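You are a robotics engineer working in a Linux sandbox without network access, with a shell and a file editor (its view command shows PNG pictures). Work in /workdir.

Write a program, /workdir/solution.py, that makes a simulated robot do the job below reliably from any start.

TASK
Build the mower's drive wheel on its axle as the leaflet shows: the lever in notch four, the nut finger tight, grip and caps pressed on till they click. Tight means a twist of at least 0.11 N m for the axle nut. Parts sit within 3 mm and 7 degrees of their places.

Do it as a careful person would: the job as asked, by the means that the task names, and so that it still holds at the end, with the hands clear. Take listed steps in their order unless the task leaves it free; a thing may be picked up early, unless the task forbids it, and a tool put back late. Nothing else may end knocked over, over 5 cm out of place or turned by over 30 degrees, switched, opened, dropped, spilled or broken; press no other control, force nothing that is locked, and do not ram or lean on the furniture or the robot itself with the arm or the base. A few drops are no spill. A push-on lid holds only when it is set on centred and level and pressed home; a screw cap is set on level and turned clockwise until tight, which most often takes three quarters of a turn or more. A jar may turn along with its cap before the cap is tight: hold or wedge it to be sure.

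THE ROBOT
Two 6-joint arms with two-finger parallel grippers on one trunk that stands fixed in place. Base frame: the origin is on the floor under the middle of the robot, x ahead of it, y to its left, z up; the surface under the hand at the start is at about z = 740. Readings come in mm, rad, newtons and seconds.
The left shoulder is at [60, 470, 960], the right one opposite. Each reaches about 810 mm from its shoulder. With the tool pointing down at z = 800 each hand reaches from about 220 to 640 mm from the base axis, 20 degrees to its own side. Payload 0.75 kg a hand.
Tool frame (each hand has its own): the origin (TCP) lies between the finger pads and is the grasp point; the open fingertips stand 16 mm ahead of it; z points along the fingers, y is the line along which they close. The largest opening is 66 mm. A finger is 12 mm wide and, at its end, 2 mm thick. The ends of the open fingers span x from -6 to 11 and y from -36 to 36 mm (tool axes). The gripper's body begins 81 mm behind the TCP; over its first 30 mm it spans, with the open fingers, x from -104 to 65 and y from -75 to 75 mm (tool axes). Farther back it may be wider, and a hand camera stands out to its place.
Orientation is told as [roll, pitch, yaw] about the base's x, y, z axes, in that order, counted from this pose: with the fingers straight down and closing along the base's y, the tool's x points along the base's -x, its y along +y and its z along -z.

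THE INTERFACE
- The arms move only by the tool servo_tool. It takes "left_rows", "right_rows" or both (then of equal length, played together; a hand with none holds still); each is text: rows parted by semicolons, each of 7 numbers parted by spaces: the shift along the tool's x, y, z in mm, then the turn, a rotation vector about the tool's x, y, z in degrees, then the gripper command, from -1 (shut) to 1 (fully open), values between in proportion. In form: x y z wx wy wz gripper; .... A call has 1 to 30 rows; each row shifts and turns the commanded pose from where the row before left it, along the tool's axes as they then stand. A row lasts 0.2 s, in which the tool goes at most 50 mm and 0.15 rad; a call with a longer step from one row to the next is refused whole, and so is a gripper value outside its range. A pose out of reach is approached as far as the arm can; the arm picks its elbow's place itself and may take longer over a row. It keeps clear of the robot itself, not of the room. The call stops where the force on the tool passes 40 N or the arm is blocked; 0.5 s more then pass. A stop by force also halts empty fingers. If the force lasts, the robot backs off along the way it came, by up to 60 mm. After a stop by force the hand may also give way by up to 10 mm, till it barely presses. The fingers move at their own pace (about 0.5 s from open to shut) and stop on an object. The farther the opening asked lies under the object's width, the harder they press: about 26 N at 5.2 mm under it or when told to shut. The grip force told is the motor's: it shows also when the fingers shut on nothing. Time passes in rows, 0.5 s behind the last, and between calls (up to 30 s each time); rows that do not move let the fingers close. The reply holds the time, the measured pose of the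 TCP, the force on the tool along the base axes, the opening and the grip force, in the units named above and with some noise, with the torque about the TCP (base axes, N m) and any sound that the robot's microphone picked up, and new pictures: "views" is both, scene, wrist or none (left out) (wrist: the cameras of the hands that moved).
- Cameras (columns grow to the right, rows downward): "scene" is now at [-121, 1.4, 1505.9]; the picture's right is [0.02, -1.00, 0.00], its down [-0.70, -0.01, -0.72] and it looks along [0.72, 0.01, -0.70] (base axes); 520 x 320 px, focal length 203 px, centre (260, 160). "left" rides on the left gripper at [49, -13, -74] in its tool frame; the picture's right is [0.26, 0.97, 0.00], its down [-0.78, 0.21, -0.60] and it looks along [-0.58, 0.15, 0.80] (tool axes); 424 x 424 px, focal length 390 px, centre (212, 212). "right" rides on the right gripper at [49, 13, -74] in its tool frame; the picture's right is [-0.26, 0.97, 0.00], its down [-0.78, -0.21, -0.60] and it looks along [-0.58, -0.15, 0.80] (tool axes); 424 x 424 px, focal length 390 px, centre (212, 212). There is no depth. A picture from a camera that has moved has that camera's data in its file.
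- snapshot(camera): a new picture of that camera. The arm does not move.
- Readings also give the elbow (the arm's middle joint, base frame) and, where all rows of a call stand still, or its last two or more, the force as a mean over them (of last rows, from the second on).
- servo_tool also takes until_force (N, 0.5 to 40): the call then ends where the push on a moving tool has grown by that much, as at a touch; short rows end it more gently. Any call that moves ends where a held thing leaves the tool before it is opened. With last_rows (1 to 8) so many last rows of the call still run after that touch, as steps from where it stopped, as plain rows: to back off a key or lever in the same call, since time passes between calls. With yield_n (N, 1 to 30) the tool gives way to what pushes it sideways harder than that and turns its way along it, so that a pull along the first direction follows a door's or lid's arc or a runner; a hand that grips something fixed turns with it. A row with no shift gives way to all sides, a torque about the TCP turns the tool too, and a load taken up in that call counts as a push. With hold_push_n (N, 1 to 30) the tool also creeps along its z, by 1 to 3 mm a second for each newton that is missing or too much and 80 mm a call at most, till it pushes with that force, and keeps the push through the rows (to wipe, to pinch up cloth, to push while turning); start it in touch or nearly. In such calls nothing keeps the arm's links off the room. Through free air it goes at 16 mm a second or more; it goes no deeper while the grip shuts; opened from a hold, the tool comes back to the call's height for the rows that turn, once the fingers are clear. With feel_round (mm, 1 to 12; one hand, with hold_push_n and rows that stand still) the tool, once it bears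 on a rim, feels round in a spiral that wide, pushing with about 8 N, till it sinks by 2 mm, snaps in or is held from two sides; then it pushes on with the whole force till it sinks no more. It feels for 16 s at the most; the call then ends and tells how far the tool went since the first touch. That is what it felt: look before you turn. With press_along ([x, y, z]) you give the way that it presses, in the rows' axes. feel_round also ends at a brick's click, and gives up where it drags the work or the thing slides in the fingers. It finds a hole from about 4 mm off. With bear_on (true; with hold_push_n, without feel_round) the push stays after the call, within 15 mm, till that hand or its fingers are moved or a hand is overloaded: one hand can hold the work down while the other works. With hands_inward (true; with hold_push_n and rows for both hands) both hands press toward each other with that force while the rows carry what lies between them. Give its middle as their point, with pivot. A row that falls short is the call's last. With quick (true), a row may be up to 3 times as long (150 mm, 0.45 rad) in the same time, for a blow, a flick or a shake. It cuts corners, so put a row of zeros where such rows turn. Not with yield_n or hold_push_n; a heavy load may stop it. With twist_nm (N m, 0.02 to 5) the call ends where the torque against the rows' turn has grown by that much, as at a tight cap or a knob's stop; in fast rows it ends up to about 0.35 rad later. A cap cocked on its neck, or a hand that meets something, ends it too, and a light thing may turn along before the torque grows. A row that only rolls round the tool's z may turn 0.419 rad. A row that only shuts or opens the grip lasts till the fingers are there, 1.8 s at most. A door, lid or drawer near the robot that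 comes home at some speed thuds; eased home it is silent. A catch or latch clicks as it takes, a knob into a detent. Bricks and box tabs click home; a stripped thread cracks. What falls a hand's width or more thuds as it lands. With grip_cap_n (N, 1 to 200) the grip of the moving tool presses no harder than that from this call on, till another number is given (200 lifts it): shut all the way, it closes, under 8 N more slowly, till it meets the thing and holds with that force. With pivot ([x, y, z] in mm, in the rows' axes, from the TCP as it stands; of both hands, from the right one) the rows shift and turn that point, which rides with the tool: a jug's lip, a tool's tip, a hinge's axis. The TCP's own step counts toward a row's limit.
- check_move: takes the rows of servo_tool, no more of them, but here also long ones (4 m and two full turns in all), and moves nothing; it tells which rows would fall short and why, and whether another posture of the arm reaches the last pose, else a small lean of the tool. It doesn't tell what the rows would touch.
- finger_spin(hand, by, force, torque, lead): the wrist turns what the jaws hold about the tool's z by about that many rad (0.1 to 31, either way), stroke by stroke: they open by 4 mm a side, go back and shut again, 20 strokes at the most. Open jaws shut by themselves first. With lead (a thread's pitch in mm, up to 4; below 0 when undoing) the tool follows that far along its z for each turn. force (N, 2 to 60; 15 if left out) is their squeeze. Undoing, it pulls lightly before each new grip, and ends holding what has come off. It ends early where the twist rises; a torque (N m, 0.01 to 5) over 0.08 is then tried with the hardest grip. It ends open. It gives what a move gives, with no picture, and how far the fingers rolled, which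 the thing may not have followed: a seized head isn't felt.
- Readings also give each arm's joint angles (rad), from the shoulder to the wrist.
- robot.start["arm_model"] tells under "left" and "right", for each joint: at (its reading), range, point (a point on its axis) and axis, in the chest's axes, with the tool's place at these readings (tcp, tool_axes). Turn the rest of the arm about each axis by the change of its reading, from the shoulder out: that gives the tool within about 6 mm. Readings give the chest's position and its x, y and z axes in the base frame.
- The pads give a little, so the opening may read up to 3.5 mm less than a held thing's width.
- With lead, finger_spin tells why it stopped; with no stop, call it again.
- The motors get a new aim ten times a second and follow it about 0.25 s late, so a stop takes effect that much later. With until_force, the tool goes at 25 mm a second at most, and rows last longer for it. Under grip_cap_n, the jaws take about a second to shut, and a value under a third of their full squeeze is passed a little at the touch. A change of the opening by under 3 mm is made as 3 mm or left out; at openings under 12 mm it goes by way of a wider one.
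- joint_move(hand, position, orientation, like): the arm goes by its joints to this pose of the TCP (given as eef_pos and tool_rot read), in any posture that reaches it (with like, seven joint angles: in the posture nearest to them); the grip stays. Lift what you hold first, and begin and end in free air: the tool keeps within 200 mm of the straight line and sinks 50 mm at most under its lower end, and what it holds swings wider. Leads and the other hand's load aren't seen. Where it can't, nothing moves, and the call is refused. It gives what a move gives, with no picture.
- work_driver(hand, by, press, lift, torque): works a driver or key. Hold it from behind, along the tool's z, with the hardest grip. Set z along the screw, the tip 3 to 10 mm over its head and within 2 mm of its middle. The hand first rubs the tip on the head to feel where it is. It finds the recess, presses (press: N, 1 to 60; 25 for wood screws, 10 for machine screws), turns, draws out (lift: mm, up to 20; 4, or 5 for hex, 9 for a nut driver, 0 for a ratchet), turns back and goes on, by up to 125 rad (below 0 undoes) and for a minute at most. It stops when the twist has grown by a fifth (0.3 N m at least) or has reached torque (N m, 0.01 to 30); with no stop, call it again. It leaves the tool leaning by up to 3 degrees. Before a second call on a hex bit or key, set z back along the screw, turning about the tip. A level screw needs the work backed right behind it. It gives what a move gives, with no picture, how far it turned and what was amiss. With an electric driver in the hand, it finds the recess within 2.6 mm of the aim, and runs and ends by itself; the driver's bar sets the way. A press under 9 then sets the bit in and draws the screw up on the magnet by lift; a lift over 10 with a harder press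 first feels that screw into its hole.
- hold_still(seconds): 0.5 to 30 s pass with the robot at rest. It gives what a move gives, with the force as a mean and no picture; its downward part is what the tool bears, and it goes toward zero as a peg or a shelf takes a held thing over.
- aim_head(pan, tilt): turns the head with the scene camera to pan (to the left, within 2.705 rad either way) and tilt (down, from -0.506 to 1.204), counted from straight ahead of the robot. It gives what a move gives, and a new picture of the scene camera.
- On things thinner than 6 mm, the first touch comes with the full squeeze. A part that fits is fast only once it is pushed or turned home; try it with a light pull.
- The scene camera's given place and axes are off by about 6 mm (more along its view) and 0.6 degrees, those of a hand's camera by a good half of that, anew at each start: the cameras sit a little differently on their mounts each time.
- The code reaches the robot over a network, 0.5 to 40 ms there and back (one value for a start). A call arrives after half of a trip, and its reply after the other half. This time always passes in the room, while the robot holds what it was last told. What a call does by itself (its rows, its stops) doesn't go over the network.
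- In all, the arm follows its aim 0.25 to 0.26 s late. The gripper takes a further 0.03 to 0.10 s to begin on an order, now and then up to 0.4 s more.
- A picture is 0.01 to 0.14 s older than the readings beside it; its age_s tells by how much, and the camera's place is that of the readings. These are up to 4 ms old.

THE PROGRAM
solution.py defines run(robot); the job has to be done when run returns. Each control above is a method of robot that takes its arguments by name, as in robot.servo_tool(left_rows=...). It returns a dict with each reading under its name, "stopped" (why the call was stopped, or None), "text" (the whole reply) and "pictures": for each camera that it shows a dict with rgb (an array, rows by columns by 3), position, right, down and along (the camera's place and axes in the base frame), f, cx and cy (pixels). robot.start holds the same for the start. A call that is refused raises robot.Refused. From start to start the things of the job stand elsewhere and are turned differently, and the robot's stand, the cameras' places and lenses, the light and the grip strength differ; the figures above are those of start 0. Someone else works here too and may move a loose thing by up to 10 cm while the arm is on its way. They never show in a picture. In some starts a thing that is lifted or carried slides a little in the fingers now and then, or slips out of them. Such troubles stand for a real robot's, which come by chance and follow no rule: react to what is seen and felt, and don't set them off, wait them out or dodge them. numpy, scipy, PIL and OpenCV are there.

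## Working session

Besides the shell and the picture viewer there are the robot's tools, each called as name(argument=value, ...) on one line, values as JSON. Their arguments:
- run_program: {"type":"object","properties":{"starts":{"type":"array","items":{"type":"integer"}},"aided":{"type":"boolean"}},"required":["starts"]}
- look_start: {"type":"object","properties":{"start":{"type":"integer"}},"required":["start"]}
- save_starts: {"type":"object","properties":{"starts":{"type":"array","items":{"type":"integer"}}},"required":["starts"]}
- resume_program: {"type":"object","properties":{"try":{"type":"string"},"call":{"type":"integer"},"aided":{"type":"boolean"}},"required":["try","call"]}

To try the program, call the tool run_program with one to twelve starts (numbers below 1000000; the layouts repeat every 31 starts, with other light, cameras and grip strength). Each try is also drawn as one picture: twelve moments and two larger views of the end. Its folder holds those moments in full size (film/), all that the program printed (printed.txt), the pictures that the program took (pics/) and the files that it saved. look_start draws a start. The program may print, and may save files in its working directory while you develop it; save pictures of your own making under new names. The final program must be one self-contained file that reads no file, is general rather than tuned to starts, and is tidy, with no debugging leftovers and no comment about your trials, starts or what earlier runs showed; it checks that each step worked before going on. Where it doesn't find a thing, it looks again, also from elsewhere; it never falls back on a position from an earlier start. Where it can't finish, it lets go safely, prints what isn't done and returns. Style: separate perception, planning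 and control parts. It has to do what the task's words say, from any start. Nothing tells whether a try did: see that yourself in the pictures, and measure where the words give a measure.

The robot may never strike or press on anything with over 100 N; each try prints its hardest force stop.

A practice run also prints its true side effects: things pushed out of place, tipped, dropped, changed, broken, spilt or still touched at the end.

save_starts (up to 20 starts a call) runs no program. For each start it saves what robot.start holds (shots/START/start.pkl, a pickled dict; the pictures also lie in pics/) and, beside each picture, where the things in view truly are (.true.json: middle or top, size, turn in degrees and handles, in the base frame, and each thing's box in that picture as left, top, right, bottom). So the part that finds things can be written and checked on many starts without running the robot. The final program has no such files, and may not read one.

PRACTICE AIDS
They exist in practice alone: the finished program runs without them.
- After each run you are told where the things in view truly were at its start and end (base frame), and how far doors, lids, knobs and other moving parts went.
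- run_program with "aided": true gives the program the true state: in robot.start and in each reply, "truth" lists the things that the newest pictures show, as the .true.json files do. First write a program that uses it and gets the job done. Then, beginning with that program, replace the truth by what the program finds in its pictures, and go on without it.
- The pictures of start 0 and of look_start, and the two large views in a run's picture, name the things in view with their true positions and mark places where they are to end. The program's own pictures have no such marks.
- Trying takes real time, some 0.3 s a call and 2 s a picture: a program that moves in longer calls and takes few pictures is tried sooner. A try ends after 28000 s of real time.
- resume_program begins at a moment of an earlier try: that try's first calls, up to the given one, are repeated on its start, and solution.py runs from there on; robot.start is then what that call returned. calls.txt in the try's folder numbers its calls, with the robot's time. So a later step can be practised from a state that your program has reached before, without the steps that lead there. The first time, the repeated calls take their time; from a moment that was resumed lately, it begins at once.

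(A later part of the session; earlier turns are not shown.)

View /workdir/v/b.png

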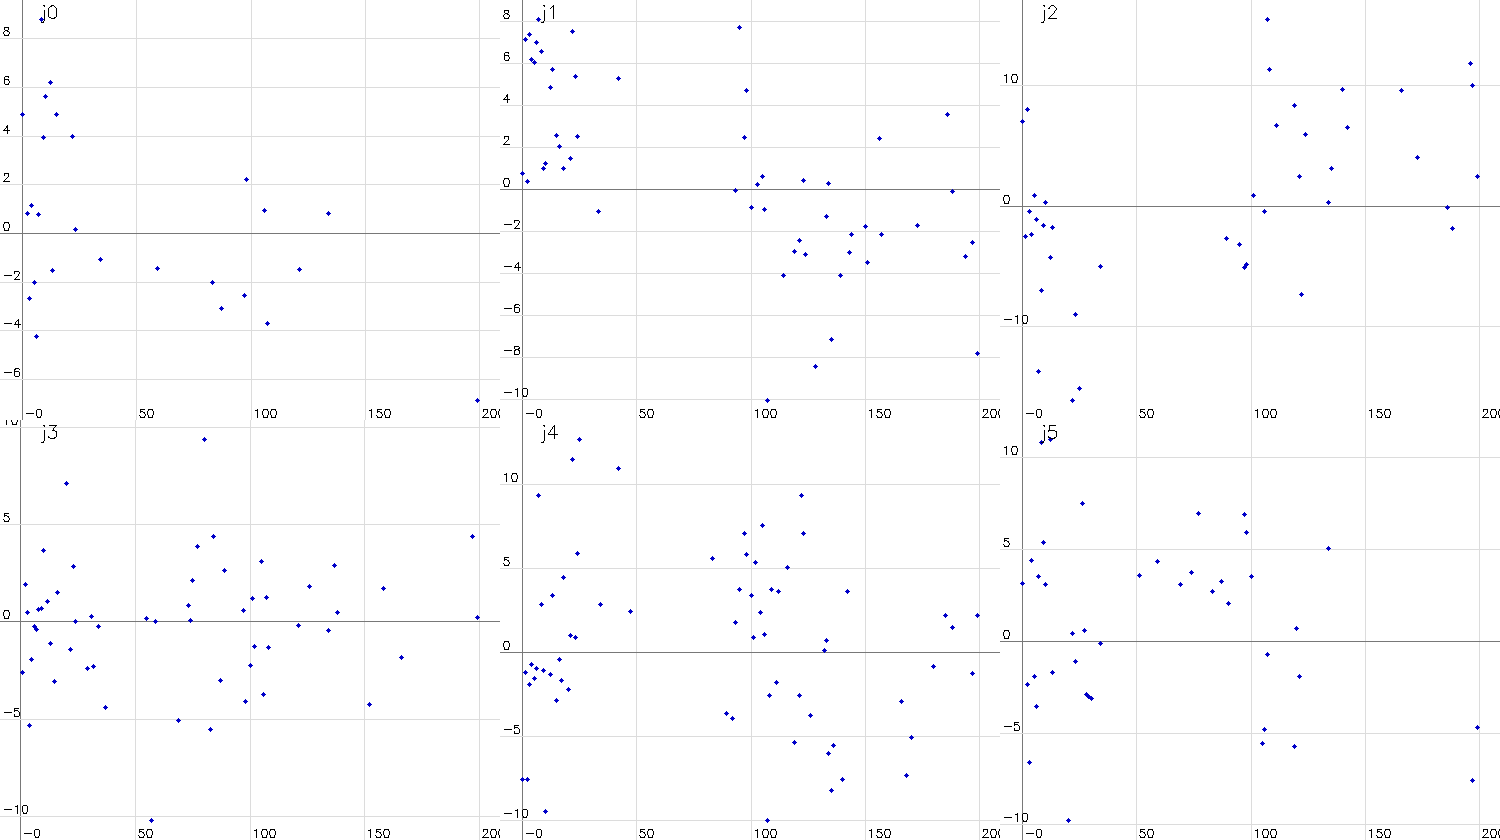

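```bash
cd /workdir && ls && wc -l src/*.py dev/*.py && cat dev/opt.py && cat mk.sh
```

```text
__pycache__
dev
grid.py
mk.sh
nt
pics
runs
sheet.py
shots
solution.py
src
start0
up.py
v
   112 src/00_head.py
    53 src/05_kin.py
   147 src/10_solids.py
    51 src/12_bulk.py
   189 src/14_things.py
   192 src/20_fit.py
   123 src/25_calib.py
   167 src/30_find.py
   146 src/35_bench.py
   123 src/40_plan.py
   194 src/45_grasp.py
   168 src/50_arm.py
   103 src/60_scout.py
   240 src/70_job.py
    14 dev/an1.py
    14 dev/an2.py
   100 dev/base.py
    21 dev/data9.py
    19 dev/det.py
    75 dev/devtail.py
    32 dev/ds.py
    53 dev/err1.py
    22 dev/err2.py
    34 dev/exp1.py
    44 dev/exp2.py
    13 dev/grid.py
    32 dev/lead.py
    15 dev/lead2.py
     7 dev/lg.py
    38 dev/lib.py
    67 dev/mb.py
    24 dev/mb2.py
    71 dev/mb3.py
    39 dev/mb4.py
    17 dev/mbf.py
    75 dev/mbp.py
    40 dev/opt.py
    16 dev/ortho.py
    13 dev/sc.py
     6 dev/sh.py
    11 dev/st.py
    19 dev/stiff.py
     8 dev/t1.py
     6 dev/t2.py
    23 dev/tri.py
  2976 total
LAST=3
RESUME=('014_start3',162)
_pl=Hand.pass_ledge
_rng=np.random.default_rng(1)
def pass_ledge(self, seat, ledge):
    arm,bore=self.arm,self.held[:3,3];rig=self.rig
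    def st(tag):
        note(tag, offset(self.part_pose, shifted(seat, ledge * UP))[:3], np.array(rig.reading['right_contact_force']),'err',(arm.linkage.joints(arm.aim)-arm.read_joints)*1000,'q',(arm.joints-q0)*1000)
    q0=arm.joints
    if round(ledge+seat[2,3]-TABLE)!=80: return _pl(self,seat,ledge)
    lead=arm.lead.copy();note('lead',lead*1000)
    def land():
        arm.lead=lead.copy()
        self.must(arm.slide(shifted(seat, (ledge + 4) * UP) @ inverse(self.held), 4, free=False))
        a=_rng.uniform(0,TURN);poke=1.4*np.array([np.cos(a),np.sin(a)])
        target = seat[:3, 3] + (*poke, ledge)
        arm.line_up(bore, target, 0.8);st('lined');arm.lead=lead.copy()
        arm.dip(bore, target[2] - 4.5, free=False);st('dipped')
        return self.height(seat)>ledge-1.2
    for t in range(10):
        if not land(): continue
        for k in range(3):
            d=unit((seat[:3,3]-self.part_pose[:3,3])*(1,1,0))
            arm.push(bore,d*(1.5,2.5,2.5)[k]-3.5*UP,rows=10,rest=1);st('  slid %d'%k)
            if self.height(seat)<ledge-1.2: break
        arm.relax();st('  relaxed')
    _pl(self,seat,ledge)
    arm.slide(shifted(seat, (ledge - 15) * UP) @ inverse(self.held), 4, free=False)
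    arm.relax();a0=arm.aim;q0=arm.joints;b=arm.linkage.bearing(a0[:3,3])
    for d in (turn_z(b)[:,1],turn_z(b)[:,0]):
        for m in (0,8,16,0,-8,-16,0):
            arm.play([shifted(a0,d*m)],4);st('stiff %d'%m);note('   ',np.array(rig.reading['right_mean force'])@turn_z(b))
    for t in range(6):
        if not land(): continue
        r=rig.call('servo_tool',right_rows=';'.join(['0 0 0 0 0 0 -1']*3),hold_push_n=4,feel_round=3,press_along=list(map(float,-UP@arm.tool[:3,:3])))
        note([l for l in r['text'].split('\n') if not l.startswith(('left','right_','chest'))]);st('felt')
        r=rig.call('servo_tool',right_rows=';'.join(['0 0 1 0 0 0 -1']*6),until_force=0.5)
        arm.aim=read_pose(r,'right');arm.way*=0;st('sync');arm.relax();self.look()
    _pl(self,seat,ledge)
Hand.pass_ledge=pass_ledge
#!/bin/bash
cd /workdir; cat src/*.py > solution.py; for f in "$@"; do cat dev/$f.py >> solution.py; done; python3 -m py_compile solution.py
```

```bash
cd /workdir && cat src/00_head.py src/05_kin.py src/10_solids.py src/12_bulk.py src/14_things.py
```

```text
"""Builds the mower's drive wheel on its axle, step by step as the leaflet shows.

Units are mm, rad and N. Poses are 4 x 4 matrices. The parts of this file:
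geometry, shapes, perception, planning, control, and the job itself.
"""
import math
from dataclasses import dataclass, field
from functools import cache, cached_property, partial

import cv2
import numpy as np
from scipy.linalg import block_diag
from scipy.spatial import ConvexHull, cKDTree

TABLE = 740.0
TURN = 2 * math.pi
UP = np.array([0.0, 0.0, 1.0])
HANDS = ("left", "right")


# ====================================================================== geometry

def norm(v):
    return float(np.linalg.norm(v))


def unit(v):
    v = np.asarray(v, float)
    return v / np.maximum(np.linalg.norm(v, axis=-1, keepdims=True), 1e-12)


def wrap(angle, period=TURN):
    return (angle + period / 2) % period - period / 2


def rotation(vector):
    return cv2.Rodrigues(np.array(vector, float))[0]


def rotvec(R):
    skew = np.array([R[2, 1] - R[1, 2], R[0, 2] - R[2, 0], R[1, 0] - R[0, 1]]) / 2
    sine, cosine = norm(skew), (np.trace(R) - 1) / 2
    if sine < 1e-4 and cosine < 0:
        return cv2.Rodrigues(np.ascontiguousarray(R))[0].ravel()
    return skew * (math.atan2(sine, cosine) / sine if sine > 1e-12 else 1.0)


def turn_about(axis, angle):
    """Rotations about a coordinate axis, for one angle or an array of them."""
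    i, j = (axis + 1) % 3, (axis + 2) % 3
    R = np.zeros(np.shape(angle) + (3, 3))
    R[..., axis, axis] = 1
    R[..., i, i] = R[..., j, j] = np.cos(angle)
    R[..., j, i] = np.sin(angle)
    R[..., i, j] = -R[..., j, i]
    return R


turn_x, turn_y, turn_z = (partial(turn_about, axis) for axis in range(3))


def pose(position=(0, 0, 0), R=np.eye(3)):
    T = np.zeros(np.broadcast_shapes(np.shape(position)[:-1], R.shape[:-2]) + (4, 4))
    T[..., :3, :3], T[..., :3, 3], T[..., 3, 3] = R, position, 1
    return T


def inverse(T):
    return pose(-T[:3, :3].T @ T[:3, 3], T[:3, :3].T)


def carry(T, points):
    shift = T[..., None, :3, 3] if T.ndim > 2 else T[:3, 3]
    return np.asarray(points, float) @ np.swapaxes(T[..., :3, :3], -1, -2) + shift


def nudged(T, step):
    """T shifted by step[:3] and turned about its own origin by step[3:]."""
    return pose(T[:3, 3] + step[:3], rotation(step[3:]) @ T[:3, :3])


def offset(T, origin):
    """The step that takes the pose origin to T."""
    return np.r_[T[:3, 3] - origin[:3, 3], rotvec(T[:3, :3] @ origin[:3, :3].T)]


def shifted(T, shift):
    return pose(T[..., :3, 3] + shift, T[..., :3, :3])


def heading(T):
    return math.atan2(T[1, 0], T[0, 0])


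def angle_between(a, b):
    return math.acos(min(1.0, max(-1.0, float(unit(a) @ unit(b)))))


def swing(a, b):
    """The shortest rotation that takes direction a to direction b."""
    return rotation(unit(np.cross(a, b)) * angle_between(a, b))


def arc(radius, first, last, count, centre=(0, 0)):
    angles = np.radians(np.linspace(first, last, count))
    return np.c_[np.cos(angles), np.sin(angles)] * radius + centre



def grid(*axes):
    """All combinations of the values on some axes, as one flat array per axis."""
    return [values.ravel() for values in np.meshgrid(*axes, indexing="ij")]


def tool_axes(yaw, lean=0.0):
    """Fingers down, closing level; `lean` swings the fingertips toward the heading `yaw`."""
    return turn_z(yaw) @ turn_y(math.pi - lean)


class Linkage:
    """Kinematics of one arm: yaw, two pitch joints and a roll-pitch-roll wrist. Zero points straight up."""

    def __init__(self, model, chest):
        point, at = np.array(model["point"], float), model["at"]
        self.shoulder = np.round(point[1] + chest)
        upper = point[3] - point[1]
        self.upper, self.fore = norm(upper), norm(point[5] - point[3])
        self.hand = norm(np.array(model["tcp"]) - point[5])
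        self.crank = math.atan2(upper[:2] @ unit((point[5] - point[1])[:2]), upper[2]) - at[1]

    def chain(self, q):
        """The tool's pose, and a point on each joint's axis with that axis."""
        q = np.moveaxis(q, -1, 0)
        base = turn_z(q[0])
        fore = base @ turn_y(q[1] + q[2])
        rolled = fore @ turn_z(q[3])
        R = rolled @ turn_y(q[4]) @ turn_z(q[5])
        elbow = self.shoulder + (base @ turn_y(q[1] + self.crank))[..., 2] * self.upper
        wrist = elbow + fore[..., 2] * self.fore
        points = self.shoulder, self.shoulder, elbow, wrist, wrist, wrist
        axes = UP, base[..., 1], base[..., 1], fore[..., 2], rolled[..., 1], R[..., 2]
        return pose(wrist + R[..., 2] * self.hand, R), points, axes

    def tool(self, q):
        return self.chain(q)[0]

    def rates(self, q, point=None):
        """How a point that rides with the tool shifts and turns with each joint."""
        T, points, axes = self.chain(q)
        point = T[:3, 3] if point is None else point
        return np.vstack([np.cross(axes, point - np.array(points)).T, np.transpose(axes)])

    def joints(self, T, least_bend=0.0):
        """The joint angles for tool poses; beyond reach, those of the arm with the least bend of its elbow."""
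        x, y, z = np.moveaxis(T[..., :3, 3] - T[..., :3, 2] * self.hand - self.shoulder, -1, 0)
        out, yaw = np.hypot(x, y), np.arctan2(y, x)
        cosine = (out * out + z * z - self.upper ** 2 - self.fore ** 2) / (2 * self.upper * self.fore)
        bend = np.arccos(np.clip(cosine, -1, math.cos(least_bend)))
        raised = np.arctan2(out, z) - np.arctan2(self.fore * np.sin(bend), self.upper + self.fore * np.cos(bend))
        M = turn_y(-raised - bend) @ turn_z(-yaw) @ T[..., :3, :3]
        return np.stack([yaw, raised - self.crank, bend + self.crank, np.arctan2(M[..., 1, 2], M[..., 0, 2]),
                         np.arccos(np.clip(M[..., 2, 2], -1, 1)), np.arctan2(M[..., 2, 1], -M[..., 2, 0])], -1)

    def bearing(self, point):
        return math.atan2(point[1] - self.shoulder[1], point[0] - self.shoulder[0])

# ====================================================================== shapes

NEAR = 0.35


def line_samples(a, b, spacing):
    count = max(1, int(norm(b - a) / spacing + 0.3))
    share = (np.arange(count)[:, None] + 0.5) / count
    return a + (b - a) * share, np.tile(unit(b - a), (count, 1))


def circle_samples(centre, radius, spacing):
    count = int(np.clip(2 * math.pi * radius / spacing, 10, 120))
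    angles = np.arange(count) * 2 * math.pi / count
    c, s = np.cos(angles), np.sin(angles)
    return centre + radius * np.c_[c, s, 0 * c], np.c_[-s, c, 0 * c]


class Turned:
    """A solid of revolution about an upright axis, from its (radius, height) profile.

    The profile's corners listed in `faint` give no edges.
    """

    def __init__(self, profile, at=(0, 0), faint=()):
        self.profile = np.array(profile, float)
        self.at = np.array([at[0], at[1], 0.0])
        self.faint = faint

    def edges(self, eye, spacing):
        found = [circle_samples(self.at + z * UP, r, spacing)
                 for i, (r, z) in enumerate(self.profile) if r > 0 and i not in self.faint]
        eye = eye - self.at
        away, bearing = math.hypot(eye[0], eye[1]), math.atan2(eye[1], eye[0])
        for (r0, z0), (r1, z1) in zip(self.profile, self.profile[1:]):
            if z1 - z0 < 1.5:
                continue
            cosine = (r0 + (r1 - r0) / (z1 - z0) * (eye[2] - z0)) / max(away, 1e-6)
            if abs(cosine) < 1:
                for side in (-1, 1):
                    angle = bearing + side * math.acos(cosine)
                    out = np.array([math.cos(angle), math.sin(angle), 0.0])
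                    found.append(line_samples(self.at + out * r0 + z0 * UP,
                                              self.at + out * r1 + z1 * UP, spacing))
        return found

    def hit(self, origin, ray):
        """How far each ray goes till it meets the solid."""
        o, d = (origin - self.at)[:, None, :], ray[:, None, :]
        (r0, z0), (r1, z1) = self.profile[:-1].T, self.profile[1:].T
        dr, dz = r1 - r0, np.where(abs(z1 - z0) < 1e-3, 1e-3, z1 - z0)
        base, rate = r0 + dr / dz * (o[..., 2] - z0), dr / dz * d[..., 2]
        a = d[..., 0] ** 2 + d[..., 1] ** 2 - rate ** 2
        b = o[..., 0] * d[..., 0] + o[..., 1] * d[..., 1] - base * rate
        c = o[..., 0] ** 2 + o[..., 1] ** 2 - base ** 2
        a, square = np.where(abs(a) < 1e-12, 1e-12, a), b * b - a * c
        nearest = np.full(len(ray), np.inf)
        for sign in (-1, 1):
            t = (-b + sign * np.sqrt(np.maximum(square, 0))) / a
            share = (o[..., 2] + t * d[..., 2] - z0) / dz
            real = (square > 0) & (t > NEAR) & (share >= 0) & (share <= 1)
            nearest = np.minimum(nearest, np.where(real, t, np.inf).min(1))
        return nearest


class Slab:
    """A flat piece between two heights, from its outline and its round holes (x, y, radius)."""

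    GRAIN = 0.2

    def __init__(self, outline, low, high, holes=(), underside=True):
        self.outline, self.low, self.high = np.array(outline, float), low, high
        self.holes = holes
        self.levels = (low, high) if underside else (high,)
        self.corner = self.outline.min(0) - 1
        size = np.ceil((self.outline.max(0) + 1 - self.corner) / self.GRAIN).astype(int)
        self.mask = np.zeros(size[::-1], np.uint8)
        cv2.fillPoly(self.mask, [np.round((self.outline - self.corner) / self.GRAIN).astype(np.int32)], 1)
        for x, y, r in holes:
            centre = np.round(((x, y) - self.corner) / self.GRAIN).astype(int)
            cv2.circle(self.mask, tuple(centre.tolist()), round(r / self.GRAIN), 0, -1)
        self.mask = cv2.erode(self.mask, np.ones((3, 3), np.uint8))

    def edges(self, eye, spacing):
        ring = np.vstack([self.outline, self.outline[:1]])
        way = np.r_[0, np.cumsum(np.linalg.norm(np.diff(ring, axis=0), axis=1))]
        count = max(12, int(way[-1] / spacing))
        at = (np.arange(count) + 0.5) * way[-1] / count
        side = np.searchsorted(way, at) - 1
        along = unit(np.diff(ring, axis=0))[side]
        points = ring[side] + along * (at - way[side])[:, None]
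        found = []
        for z in self.levels:
            found.append((np.c_[points, np.full(count, z)], np.c_[along, np.zeros(count)]))
            found += [circle_samples(np.array([x, y, z]), r, spacing) for x, y, r in self.holes]
        if len(self.outline) <= 8:
            found += [line_samples(np.r_[p, self.low], np.r_[p, self.high], spacing) for p in self.outline]
        return found

    def hit(self, origin, ray):
        rise = np.where(abs(ray[:, 2]) < 1e-3, 1e-3, ray[:, 2])
        levels = np.linspace(self.low + 0.02, self.high - 0.02, 3 + int(self.high - self.low))
        t = (levels - origin[:, 2:]) / rise[:, None]
        cell = np.round((origin[:, None, :2] + t[..., None] * ray[:, None, :2] - self.corner) / self.GRAIN)
        cell = np.clip(cell, 0, np.array(self.mask.shape[::-1]) - 1).astype(int)
        solid = (self.mask[cell[..., 1], cell[..., 0]] > 0) & (t > NEAR)
        return np.where(solid, t, np.inf).min(1)


class Wedge:
    """The convex hull of some corners; `lines` are the pairs of corners that show as edges."""

    def __init__(self, corners, lines=()):
        self.corners, self.lines = np.array(corners, float), lines
        self.faces = ConvexHull(self.corners).equations

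    def edges(self, eye, spacing):
        return [line_samples(self.corners[a], self.corners[b], spacing) for a, b in self.lines]

    def hit(self, origin, ray):
        outside = origin @ self.faces[:, :3].T + self.faces[:, 3] + 0.05
        rate = ray @ self.faces[:, :3].T
        t = -outside / np.where(abs(rate) < 1e-9, 1e-9, rate)
        enter = np.maximum(np.where(rate < 0, t, -np.inf).max(1), NEAR)
        leave = np.where(rate >= 0, t, np.inf).min(1)
        return np.where(enter < leave, enter, np.inf)


class Shape:
    """Solids that move together; `frame` is their pose in the shape's own frame."""

    def __init__(self, *solids, frame=np.eye(4)):
        self.solids, self.frame = solids, frame

    def hit(self, T, origin, ray):
        T = T @ self.frame
        origin = carry(inverse(T), np.broadcast_to(origin, ray.shape))
        ray = ray @ T[:3, :3]
        return np.min([solid.hit(origin, ray) for solid in self.solids], axis=0)

    def edges(self, T, eye, spacing):
        """Points on the shape's edges as seen from the eye, and their tangents, in its own frame."""
        eye = carry(inverse(T @ self.frame), eye)
        found = [edge for solid in self.solids for edge in solid.edges(eye, spacing)]
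        points, tangents = (np.vstack(column) for column in zip(*found))
        return carry(self.frame, points), tangents @ self.frame[:3, :3].T


class Round:
    """The room that an upright disc or ring takes, from the table up to `top`."""

    def __init__(self, radius, top, at=(0, 0), inner=-math.inf):
        self.radius, self.top, self.at, self.inner = radius, top, np.array(at, float), inner

    def placed(self, T):
        at = carry(T, [*self.at, self.top])
        return Round(self.radius, at[2], at[:2], self.inner)

    def gaps(self, points):
        out = np.hypot(points[..., 0] - self.at[0], points[..., 1] - self.at[1])
        return np.maximum(np.maximum(out - self.radius, self.inner - out), points[..., 2] - self.top)


class Block:
    """The room that a convex outline takes, from the table up to `top`."""

    def __init__(self, corners, top):
        self.corners, self.top = np.array(corners, float), top
        self.at = self.corners.mean(0)
        self.radius = float(np.linalg.norm(self.corners - self.at, axis=1).max())
        self.sides = ConvexHull(self.corners).equations

    def placed(self, T):
        corners = carry(T, np.c_[self.corners, np.full(len(self.corners), self.top)])
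        return Block(corners[:, :2], corners[:, 2].max())

    def gaps(self, points):
        out = (points[..., :2] @ self.sides[:, :2].T + self.sides[:, 2]).max(-1)
        return np.maximum(out, points[..., 2] - self.top)


def oblong(x0, x1, y0, y1):
    return [(x0, y0), (x1, y0), (x1, y1), (x0, y1)]


def footprint(bulks, margin, spacing):
    """Points of the plane z = 0 that cover some bulks, widened by a margin."""
    points = []
    for bulk in bulks:
        if isinstance(bulk, Round):
            for radius in np.arange(bulk.radius + margin, 0, -spacing):
                points.append(arc(radius, 0, 360, 2 + math.ceil(TURN * radius / spacing), bulk.at)[1:])
        else:
            low, high = bulk.corners.min(0) - margin, bulk.corners.max(0) + margin
            points.append(np.transpose(grid(*(np.linspace(a, b, 1 + math.ceil((b - a) / spacing))
                                              for a, b in zip(low, high)))))
    return np.pad(np.vstack(points), ((0, 0), (0, 1)))


# ====================================================================== the things of the job

# The fixture's frame: origin on the table under the axle, x toward the middle notch.
PLATE_TOP, PEG_TOP, SHAFT_STEP, SHAFT_TOP, SHOULDER, AXLE_TOP, SHAFT_X = 18.0, 27.1, 51.6, 57.6, 80.0, 95.2, -42.0
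PLATE = np.vstack([arc(119.8, -33.7, 33.7, 9), arc(14.0, 42.2, 114.5, 6, (78.4, 71.0)),
                   arc(25.9, 114.5, 245.5, 13, (-48.1, 0)), arc(14.0, -114.5, -42.2, 6, (78.4, -71.0))])
FOOT = oblong(-91.9, 52.2, -61.9, 61.9)
PEGS = arc(107.9, -40, 40, 6)
FIXTURE = Shape(
    Slab(PLATE, 14.5, PLATE_TOP), Slab(FOOT, 0, 5.7, underside=False),
    *(Turned([(4.95, PLATE_TOP), (4.95, 24.7), (3.4, PEG_TOP), (0, PEG_TOP)], peg) for peg in PEGS),
    Turned([(6.2, PLATE_TOP), (6.2, 78.7), (4.9, SHOULDER), (4.9, 93.5), (3.65, AXLE_TOP), (0, AXLE_TOP)]),
    Turned([(5.9, PLATE_TOP), (5.9, 50.2), (4.4, SHAFT_STEP), (4.4, 56.4), (3.5, SHAFT_TOP), (0, SHAFT_TOP)],
           (SHAFT_X, 0), faint=(0,)),
    Turned([(13.7, PLATE_TOP), (13.7, 25.5), (10.5, 25.5), (10.5, PLATE_TOP)], (SHAFT_X, 0), faint=(3,)))
FIXTURE_BULK = [Block(PLATE, PLATE_TOP), Block(FOOT, 10), Round(6.3, AXLE_TOP), Round(6, SHAFT_TOP, (SHAFT_X, 0)),
                Round(13.8, 25.5, (SHAFT_X, 0)), *(Round(5, PEG_TOP, peg) for peg in PEGS)]
# Beside the fixture stand the leaflet's board and, far to the right, the things of another job.
SURROUNDINGS = [Block(oblong(-230, 230, 275, 450), 275), Block(oblong(620, 1200, -250, 450), 90)]
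OWN_STAND = [Block(oblong(-300, 187, -650, 650), 836), Round(65, 1020, (60, 470)), Round(65, 1020, (60, -470))]

OPENING = 66.0
# Cross sections of a finger in the tool's frame: z, the span of x, and the span of y outside the opening.
FINGER = ((16.3, -1.9, 8.2, 0, 1.8), (-40, -21.6, 19.6, 5.2, 25.7), (-50, -25, 23.5, 6, 27), (-62, -25, 23.5, 7, 27))


def finger_shape(opening):
    return Shape(*(Wedge([(x, side * (opening / 2 + y), z) for z, x0, x1, y0, y1 in FINGER
                          for x in (x0, x1) for y in (y0, y1)]) for side in (-1, 1)))


@dataclass(eq=False)
class Kind:
    """A kind of part. Its frame has the origin in the middle of its underside as built in, and z along its bore."""
    name: str
    shape: Shape
    radius: float
    height: float
    level: float              # the height of the edges that show best from above
    tint: tuple               # least and most red, least and most blue, against the table's colour
    width: float              # across the place where it is held
    low: float                # how far down the fingertips may come
    at: float = 0.0           # where along x it is held
    sides: int = 0            # from how many sides it can be held; 0 for any
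    period: float = 0.0       # the least turn about z after which it looks the same; 0 if it is round
    reversible: bool = False
    bulk: list = None

    def __post_init__(self):
        self.bulk = self.bulk or [Round(self.radius, self.height)]

    @property
    def keyed(self):
        return self.period == TURN


@dataclass(eq=False)
class Rest:
    """A way for a part to lie on the table: `frame` is its pose above a point of the table."""
    kind: Kind
    frame: np.ndarray
    shape: Shape
    level: float
    period: float
    bulk: list
    stays: bool = False       # the bulk is a stand's, which stays when the part is taken


def ring(radius, bore, height, chamfer=0.0):
    top = [(radius, height), (bore, height)]
    if chamfer:
        top = [(radius, height - chamfer), (radius - chamfer, height), (bore + chamfer, height), (bore, height - chamfer)]
    return Shape(Turned([(radius, 0), *top, (bore, 0), (radius, 0)], faint=(len(top) + 2,)))


def teeth(count, flank):
    tooth = np.array([(r, -half) for r, half in flank] + list(flank[::-1]))
    return np.vstack([tooth @ turn_z(TURN * i / count)[:2, :2].T for i in range(count)])


GREY, BRASS = (0.05, 0.45, -0.1, 0.35), (0.2, 0.8, -1.2, -0.2)
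LEVER_POST, LEVER_THICKNESS = 133.3, 7.6
LEVER = Kind(
    "height lever",
    Shape(Slab(np.vstack([arc(14.05, 40, 320, 17), arc(9.05, -90, 90, 9, (133.7, 0))]), 0, LEVER_THICKNESS, [(0, 0, 6.5)]),
          Turned([(4.4, LEVER_THICKNESS), (4.4, 24.9), (3.6, 25.7), (0, 25.7)], (LEVER_POST, 0))),
    143, 26, 7.6, GREY, width=28, low=1.0, at=0, sides=2, period=TURN,
    bulk=[Round(14, 7.6), Block(oblong(0, 143, -9, 9), 7.6), Round(4.5, 26, (LEVER_POST, 0))])
BUSHING = Kind("bronze bushing", ring(9.87, 6.17, 15.9, 0.7), 10, 16, 16, BRASS, width=20, low=8.5, reversible=True)
SHIELD = Kind(
    "dust shield",
    Shape(Slab(arc(57.1, 0, 352.5, 48), 0, 2, [(SHAFT_X, 0, 10.45), (0, 0, 6.55)]),
          Turned([(10.65, 2), (10.65, 14.6), (6.55, 14.6), (6.55, 0)], faint=(3,))),
    57, 15, 2, GREY, width=21.5, low=4.5, period=TURN, bulk=[Round(57, 2), Round(10.8, 15)])
GRIP = Kind(
    "lever grip",
    Shape(Turned([(4.4, 19), (4.4, 1.2), (5.6, 0), (10, 0), (11.05, 1.05), (11.05, 24), (7, 28.2), (0, 28.2)], faint=(0,))),
    11, 28, 26, (0.15, 0.8, -2, -0.1), width=22, low=9)
BEARING = Kind(
    "ball bearing",
    Shape(Turned([(13.8, 0), (13.8, 8.5), (11.9, 8.5), (8.85, 8.5), (6.55, 8.5), (6.55, 0), (13.8, 0)], faint=(6,))),
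    14, 8.7, 8.5, (0.35, 0.9, -0.1, 0.3), width=28, low=3.5, reversible=True)
BRONZE_WASHER = Kind("bronze washer", ring(11.85, 6.45, 2.9), 12, 3, 3, BRASS, width=24, low=-1.5, reversible=True)
SLEEVE = Kind("spacer sleeve", ring(8.4, 6.45, 19.7), 8.5, 20, 20, (0, 0.33, -0.1, 0.3), width=17, low=9, reversible=True)
GEAR = Kind(
    "pinion gear", Shape(Slab(teeth(14, [(11.3, 1.3), (13.85, 1.25), (15.6, 0.45)]), 0, 13.9, [(0, 0, 6.2)])),
    15.7, 14, 14, GREY, width=31, low=4, period=TURN / 14, reversible=True)
PINION_CAP = Kind(
    "pinion cap", Shape(Turned([(4.5, 6), (4.5, 0), (8.5, 0), (8.5, 7.4), (7.85, 8.5), (0, 8.5)], faint=(0,))),
    8.5, 8.4, 8, (-0.6, 0.2, 0.3, 1.2), width=17, low=1.8)
WHEEL = Kind(
    "drive wheel",
    Shape(Turned([(87, 0), (93, 6), (93, 34), (87, 41), (61.5, 41), (58, 41), (58, 33), (18.65, 33), (18.65, 45),
                  (14.1, 45), (14.1, 39), (8.9, 39), (8.9, 0)], faint=(0, 1, 2, 3, 12))),
    94, 46, 41, GREY, width=37.3, low=37, bulk=[Round(94, 42, inner=57), Round(94, 35), Round(18.7, 45.5)])
STEEL_WASHER = Kind("steel washer", ring(10.75, 5.65, 2.25), 11, 2.3, 2, GREY, width=22, low=-1, reversible=True)
NUT = Kind("axle nut", Shape(Slab(arc(9.6, 0, 300, 6), 0, 9.8, [(0, 0, 5.25)])), 9.8, 10, 10, BRASS,
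           width=17, low=2.5, sides=6, period=TURN / 6, reversible=True)
HUB_CAP = Kind(
    "hub cap", Shape(Turned([(19, 30), (19, 0), (22.9, 0), (22.9, 33.6), (19.9, 36.7), (0, 36.7)], faint=(0,))),
    23, 37, 35, (0.7, 3, -0.4, 0.5), width=46, low=17)


@cache
def upright(kind):
    return Rest(kind, np.eye(4), kind.shape, kind.level, kind.period, kind.bulk)


@cache
def on_side(kind):
    frame = pose((-kind.height / 2, 0, kind.radius), turn_y(math.pi / 2))
    bulk = [Block(oblong(-kind.height / 2, kind.height / 2, -kind.radius, kind.radius), 2 * kind.radius)]
    return Rest(kind, frame, Shape(*kind.shape.solids, frame=frame), kind.radius + 2, TURN, bulk)


def on_stand(kind, neck, peg):
    seat = 14.0
    stand = Turned([(16.9, -seat), (16.9, 3.3 - seat), (neck, 3.3 - seat), (neck, 0), (peg, 0), (peg, 3.7),
                    (peg - 1.05, 5), (0, 5)], faint=(4,))
    frame = pose(seat * UP)
    return Rest(kind, frame, Shape(stand, *kind.shape.solids, frame=frame), seat + kind.height, 0.0,
                [Round(17, 3.5), Round(neck, seat + 5)], stays=True)


LAID_OUT = [upright(kind) for kind in (WHEEL, SHIELD, LEVER, HUB_CAP, BEARING, GEAR, BUSHING, SLEEVE, PINION_CAP, NUT)]
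LAID_OUT += [on_side(GRIP), on_stand(BRONZE_WASHER, 8.1, 5.65), on_stand(STEEL_WASHER, 7.45, 4.7)]


def ways_to_lie(kinds):
    """How parts may lie that have been moved or have fallen."""
    rests = [rest for rest in LAID_OUT if rest.kind in kinds]
    rests += [upright(kind) for kind in (GRIP, BRONZE_WASHER, STEEL_WASHER) if kind in kinds]
    return rests + [on_side(kind) for kind in (BUSHING, SLEEVE, HUB_CAP) if kind in kinds]


@dataclass(eq=False)
class Step:
    """One part of the leaflet, with its seat in the fixture's frame."""
    kind: Kind
    seat: np.ndarray
    ledges: tuple             # the heights of its underside at which it meets something unless it is well centred
    short: float = 0.0        # how far above its seat the fingers have to let it go
    clicks: bool = False

    @property
    def depth(self):
        return self.ledges[0] - self.seat[2, 3]


NOTCH_FOUR = turn_z(math.radians(-16))
ON_AXLE, ON_SHAFT = (AXLE_TOP, SHOULDER), (SHAFT_TOP, SHAFT_STEP)
STEPS = [
    Step(LEVER, pose((0, 0, PLATE_TOP), NOTCH_FOUR), (*ON_AXLE, PEG_TOP)),
    Step(BUSHING, pose((SHAFT_X, 0, 20)), ON_SHAFT),
    Step(SHIELD, pose((0, 0, 26)), (*ON_AXLE, 36)),
    Step(GRIP, pose(NOTCH_FOUR @ (LEVER_POST, 0, 26)), (44,), clicks=True),
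    Step(BEARING, pose((0, 0, 41)), ON_AXLE),
    Step(BRONZE_WASHER, pose((SHAFT_X, 0, 36)), ON_SHAFT),
    Step(SLEEVE, pose((0, 0, 50)), ON_AXLE),
    Step(GEAR, pose((SHAFT_X, 0, 39)), ON_SHAFT),
    Step(PINION_CAP, pose((SHAFT_X, 0, 53)), (SHAFT_TOP,), clicks=True),
    Step(WHEEL, pose((0, 0, 31)), (AXLE_TOP,)),
    Step(BEARING, pose((0, 0, 70)), ON_AXLE, short=3.5),
    Step(STEEL_WASHER, pose((0, 0, 80)), (AXLE_TOP,), short=2.0),
    Step(NUT, pose((0, 0, 82)), (AXLE_TOP,)),
    Step(HUB_CAP, pose((0, 0, 64)), (76,), clicks=True),
]
```

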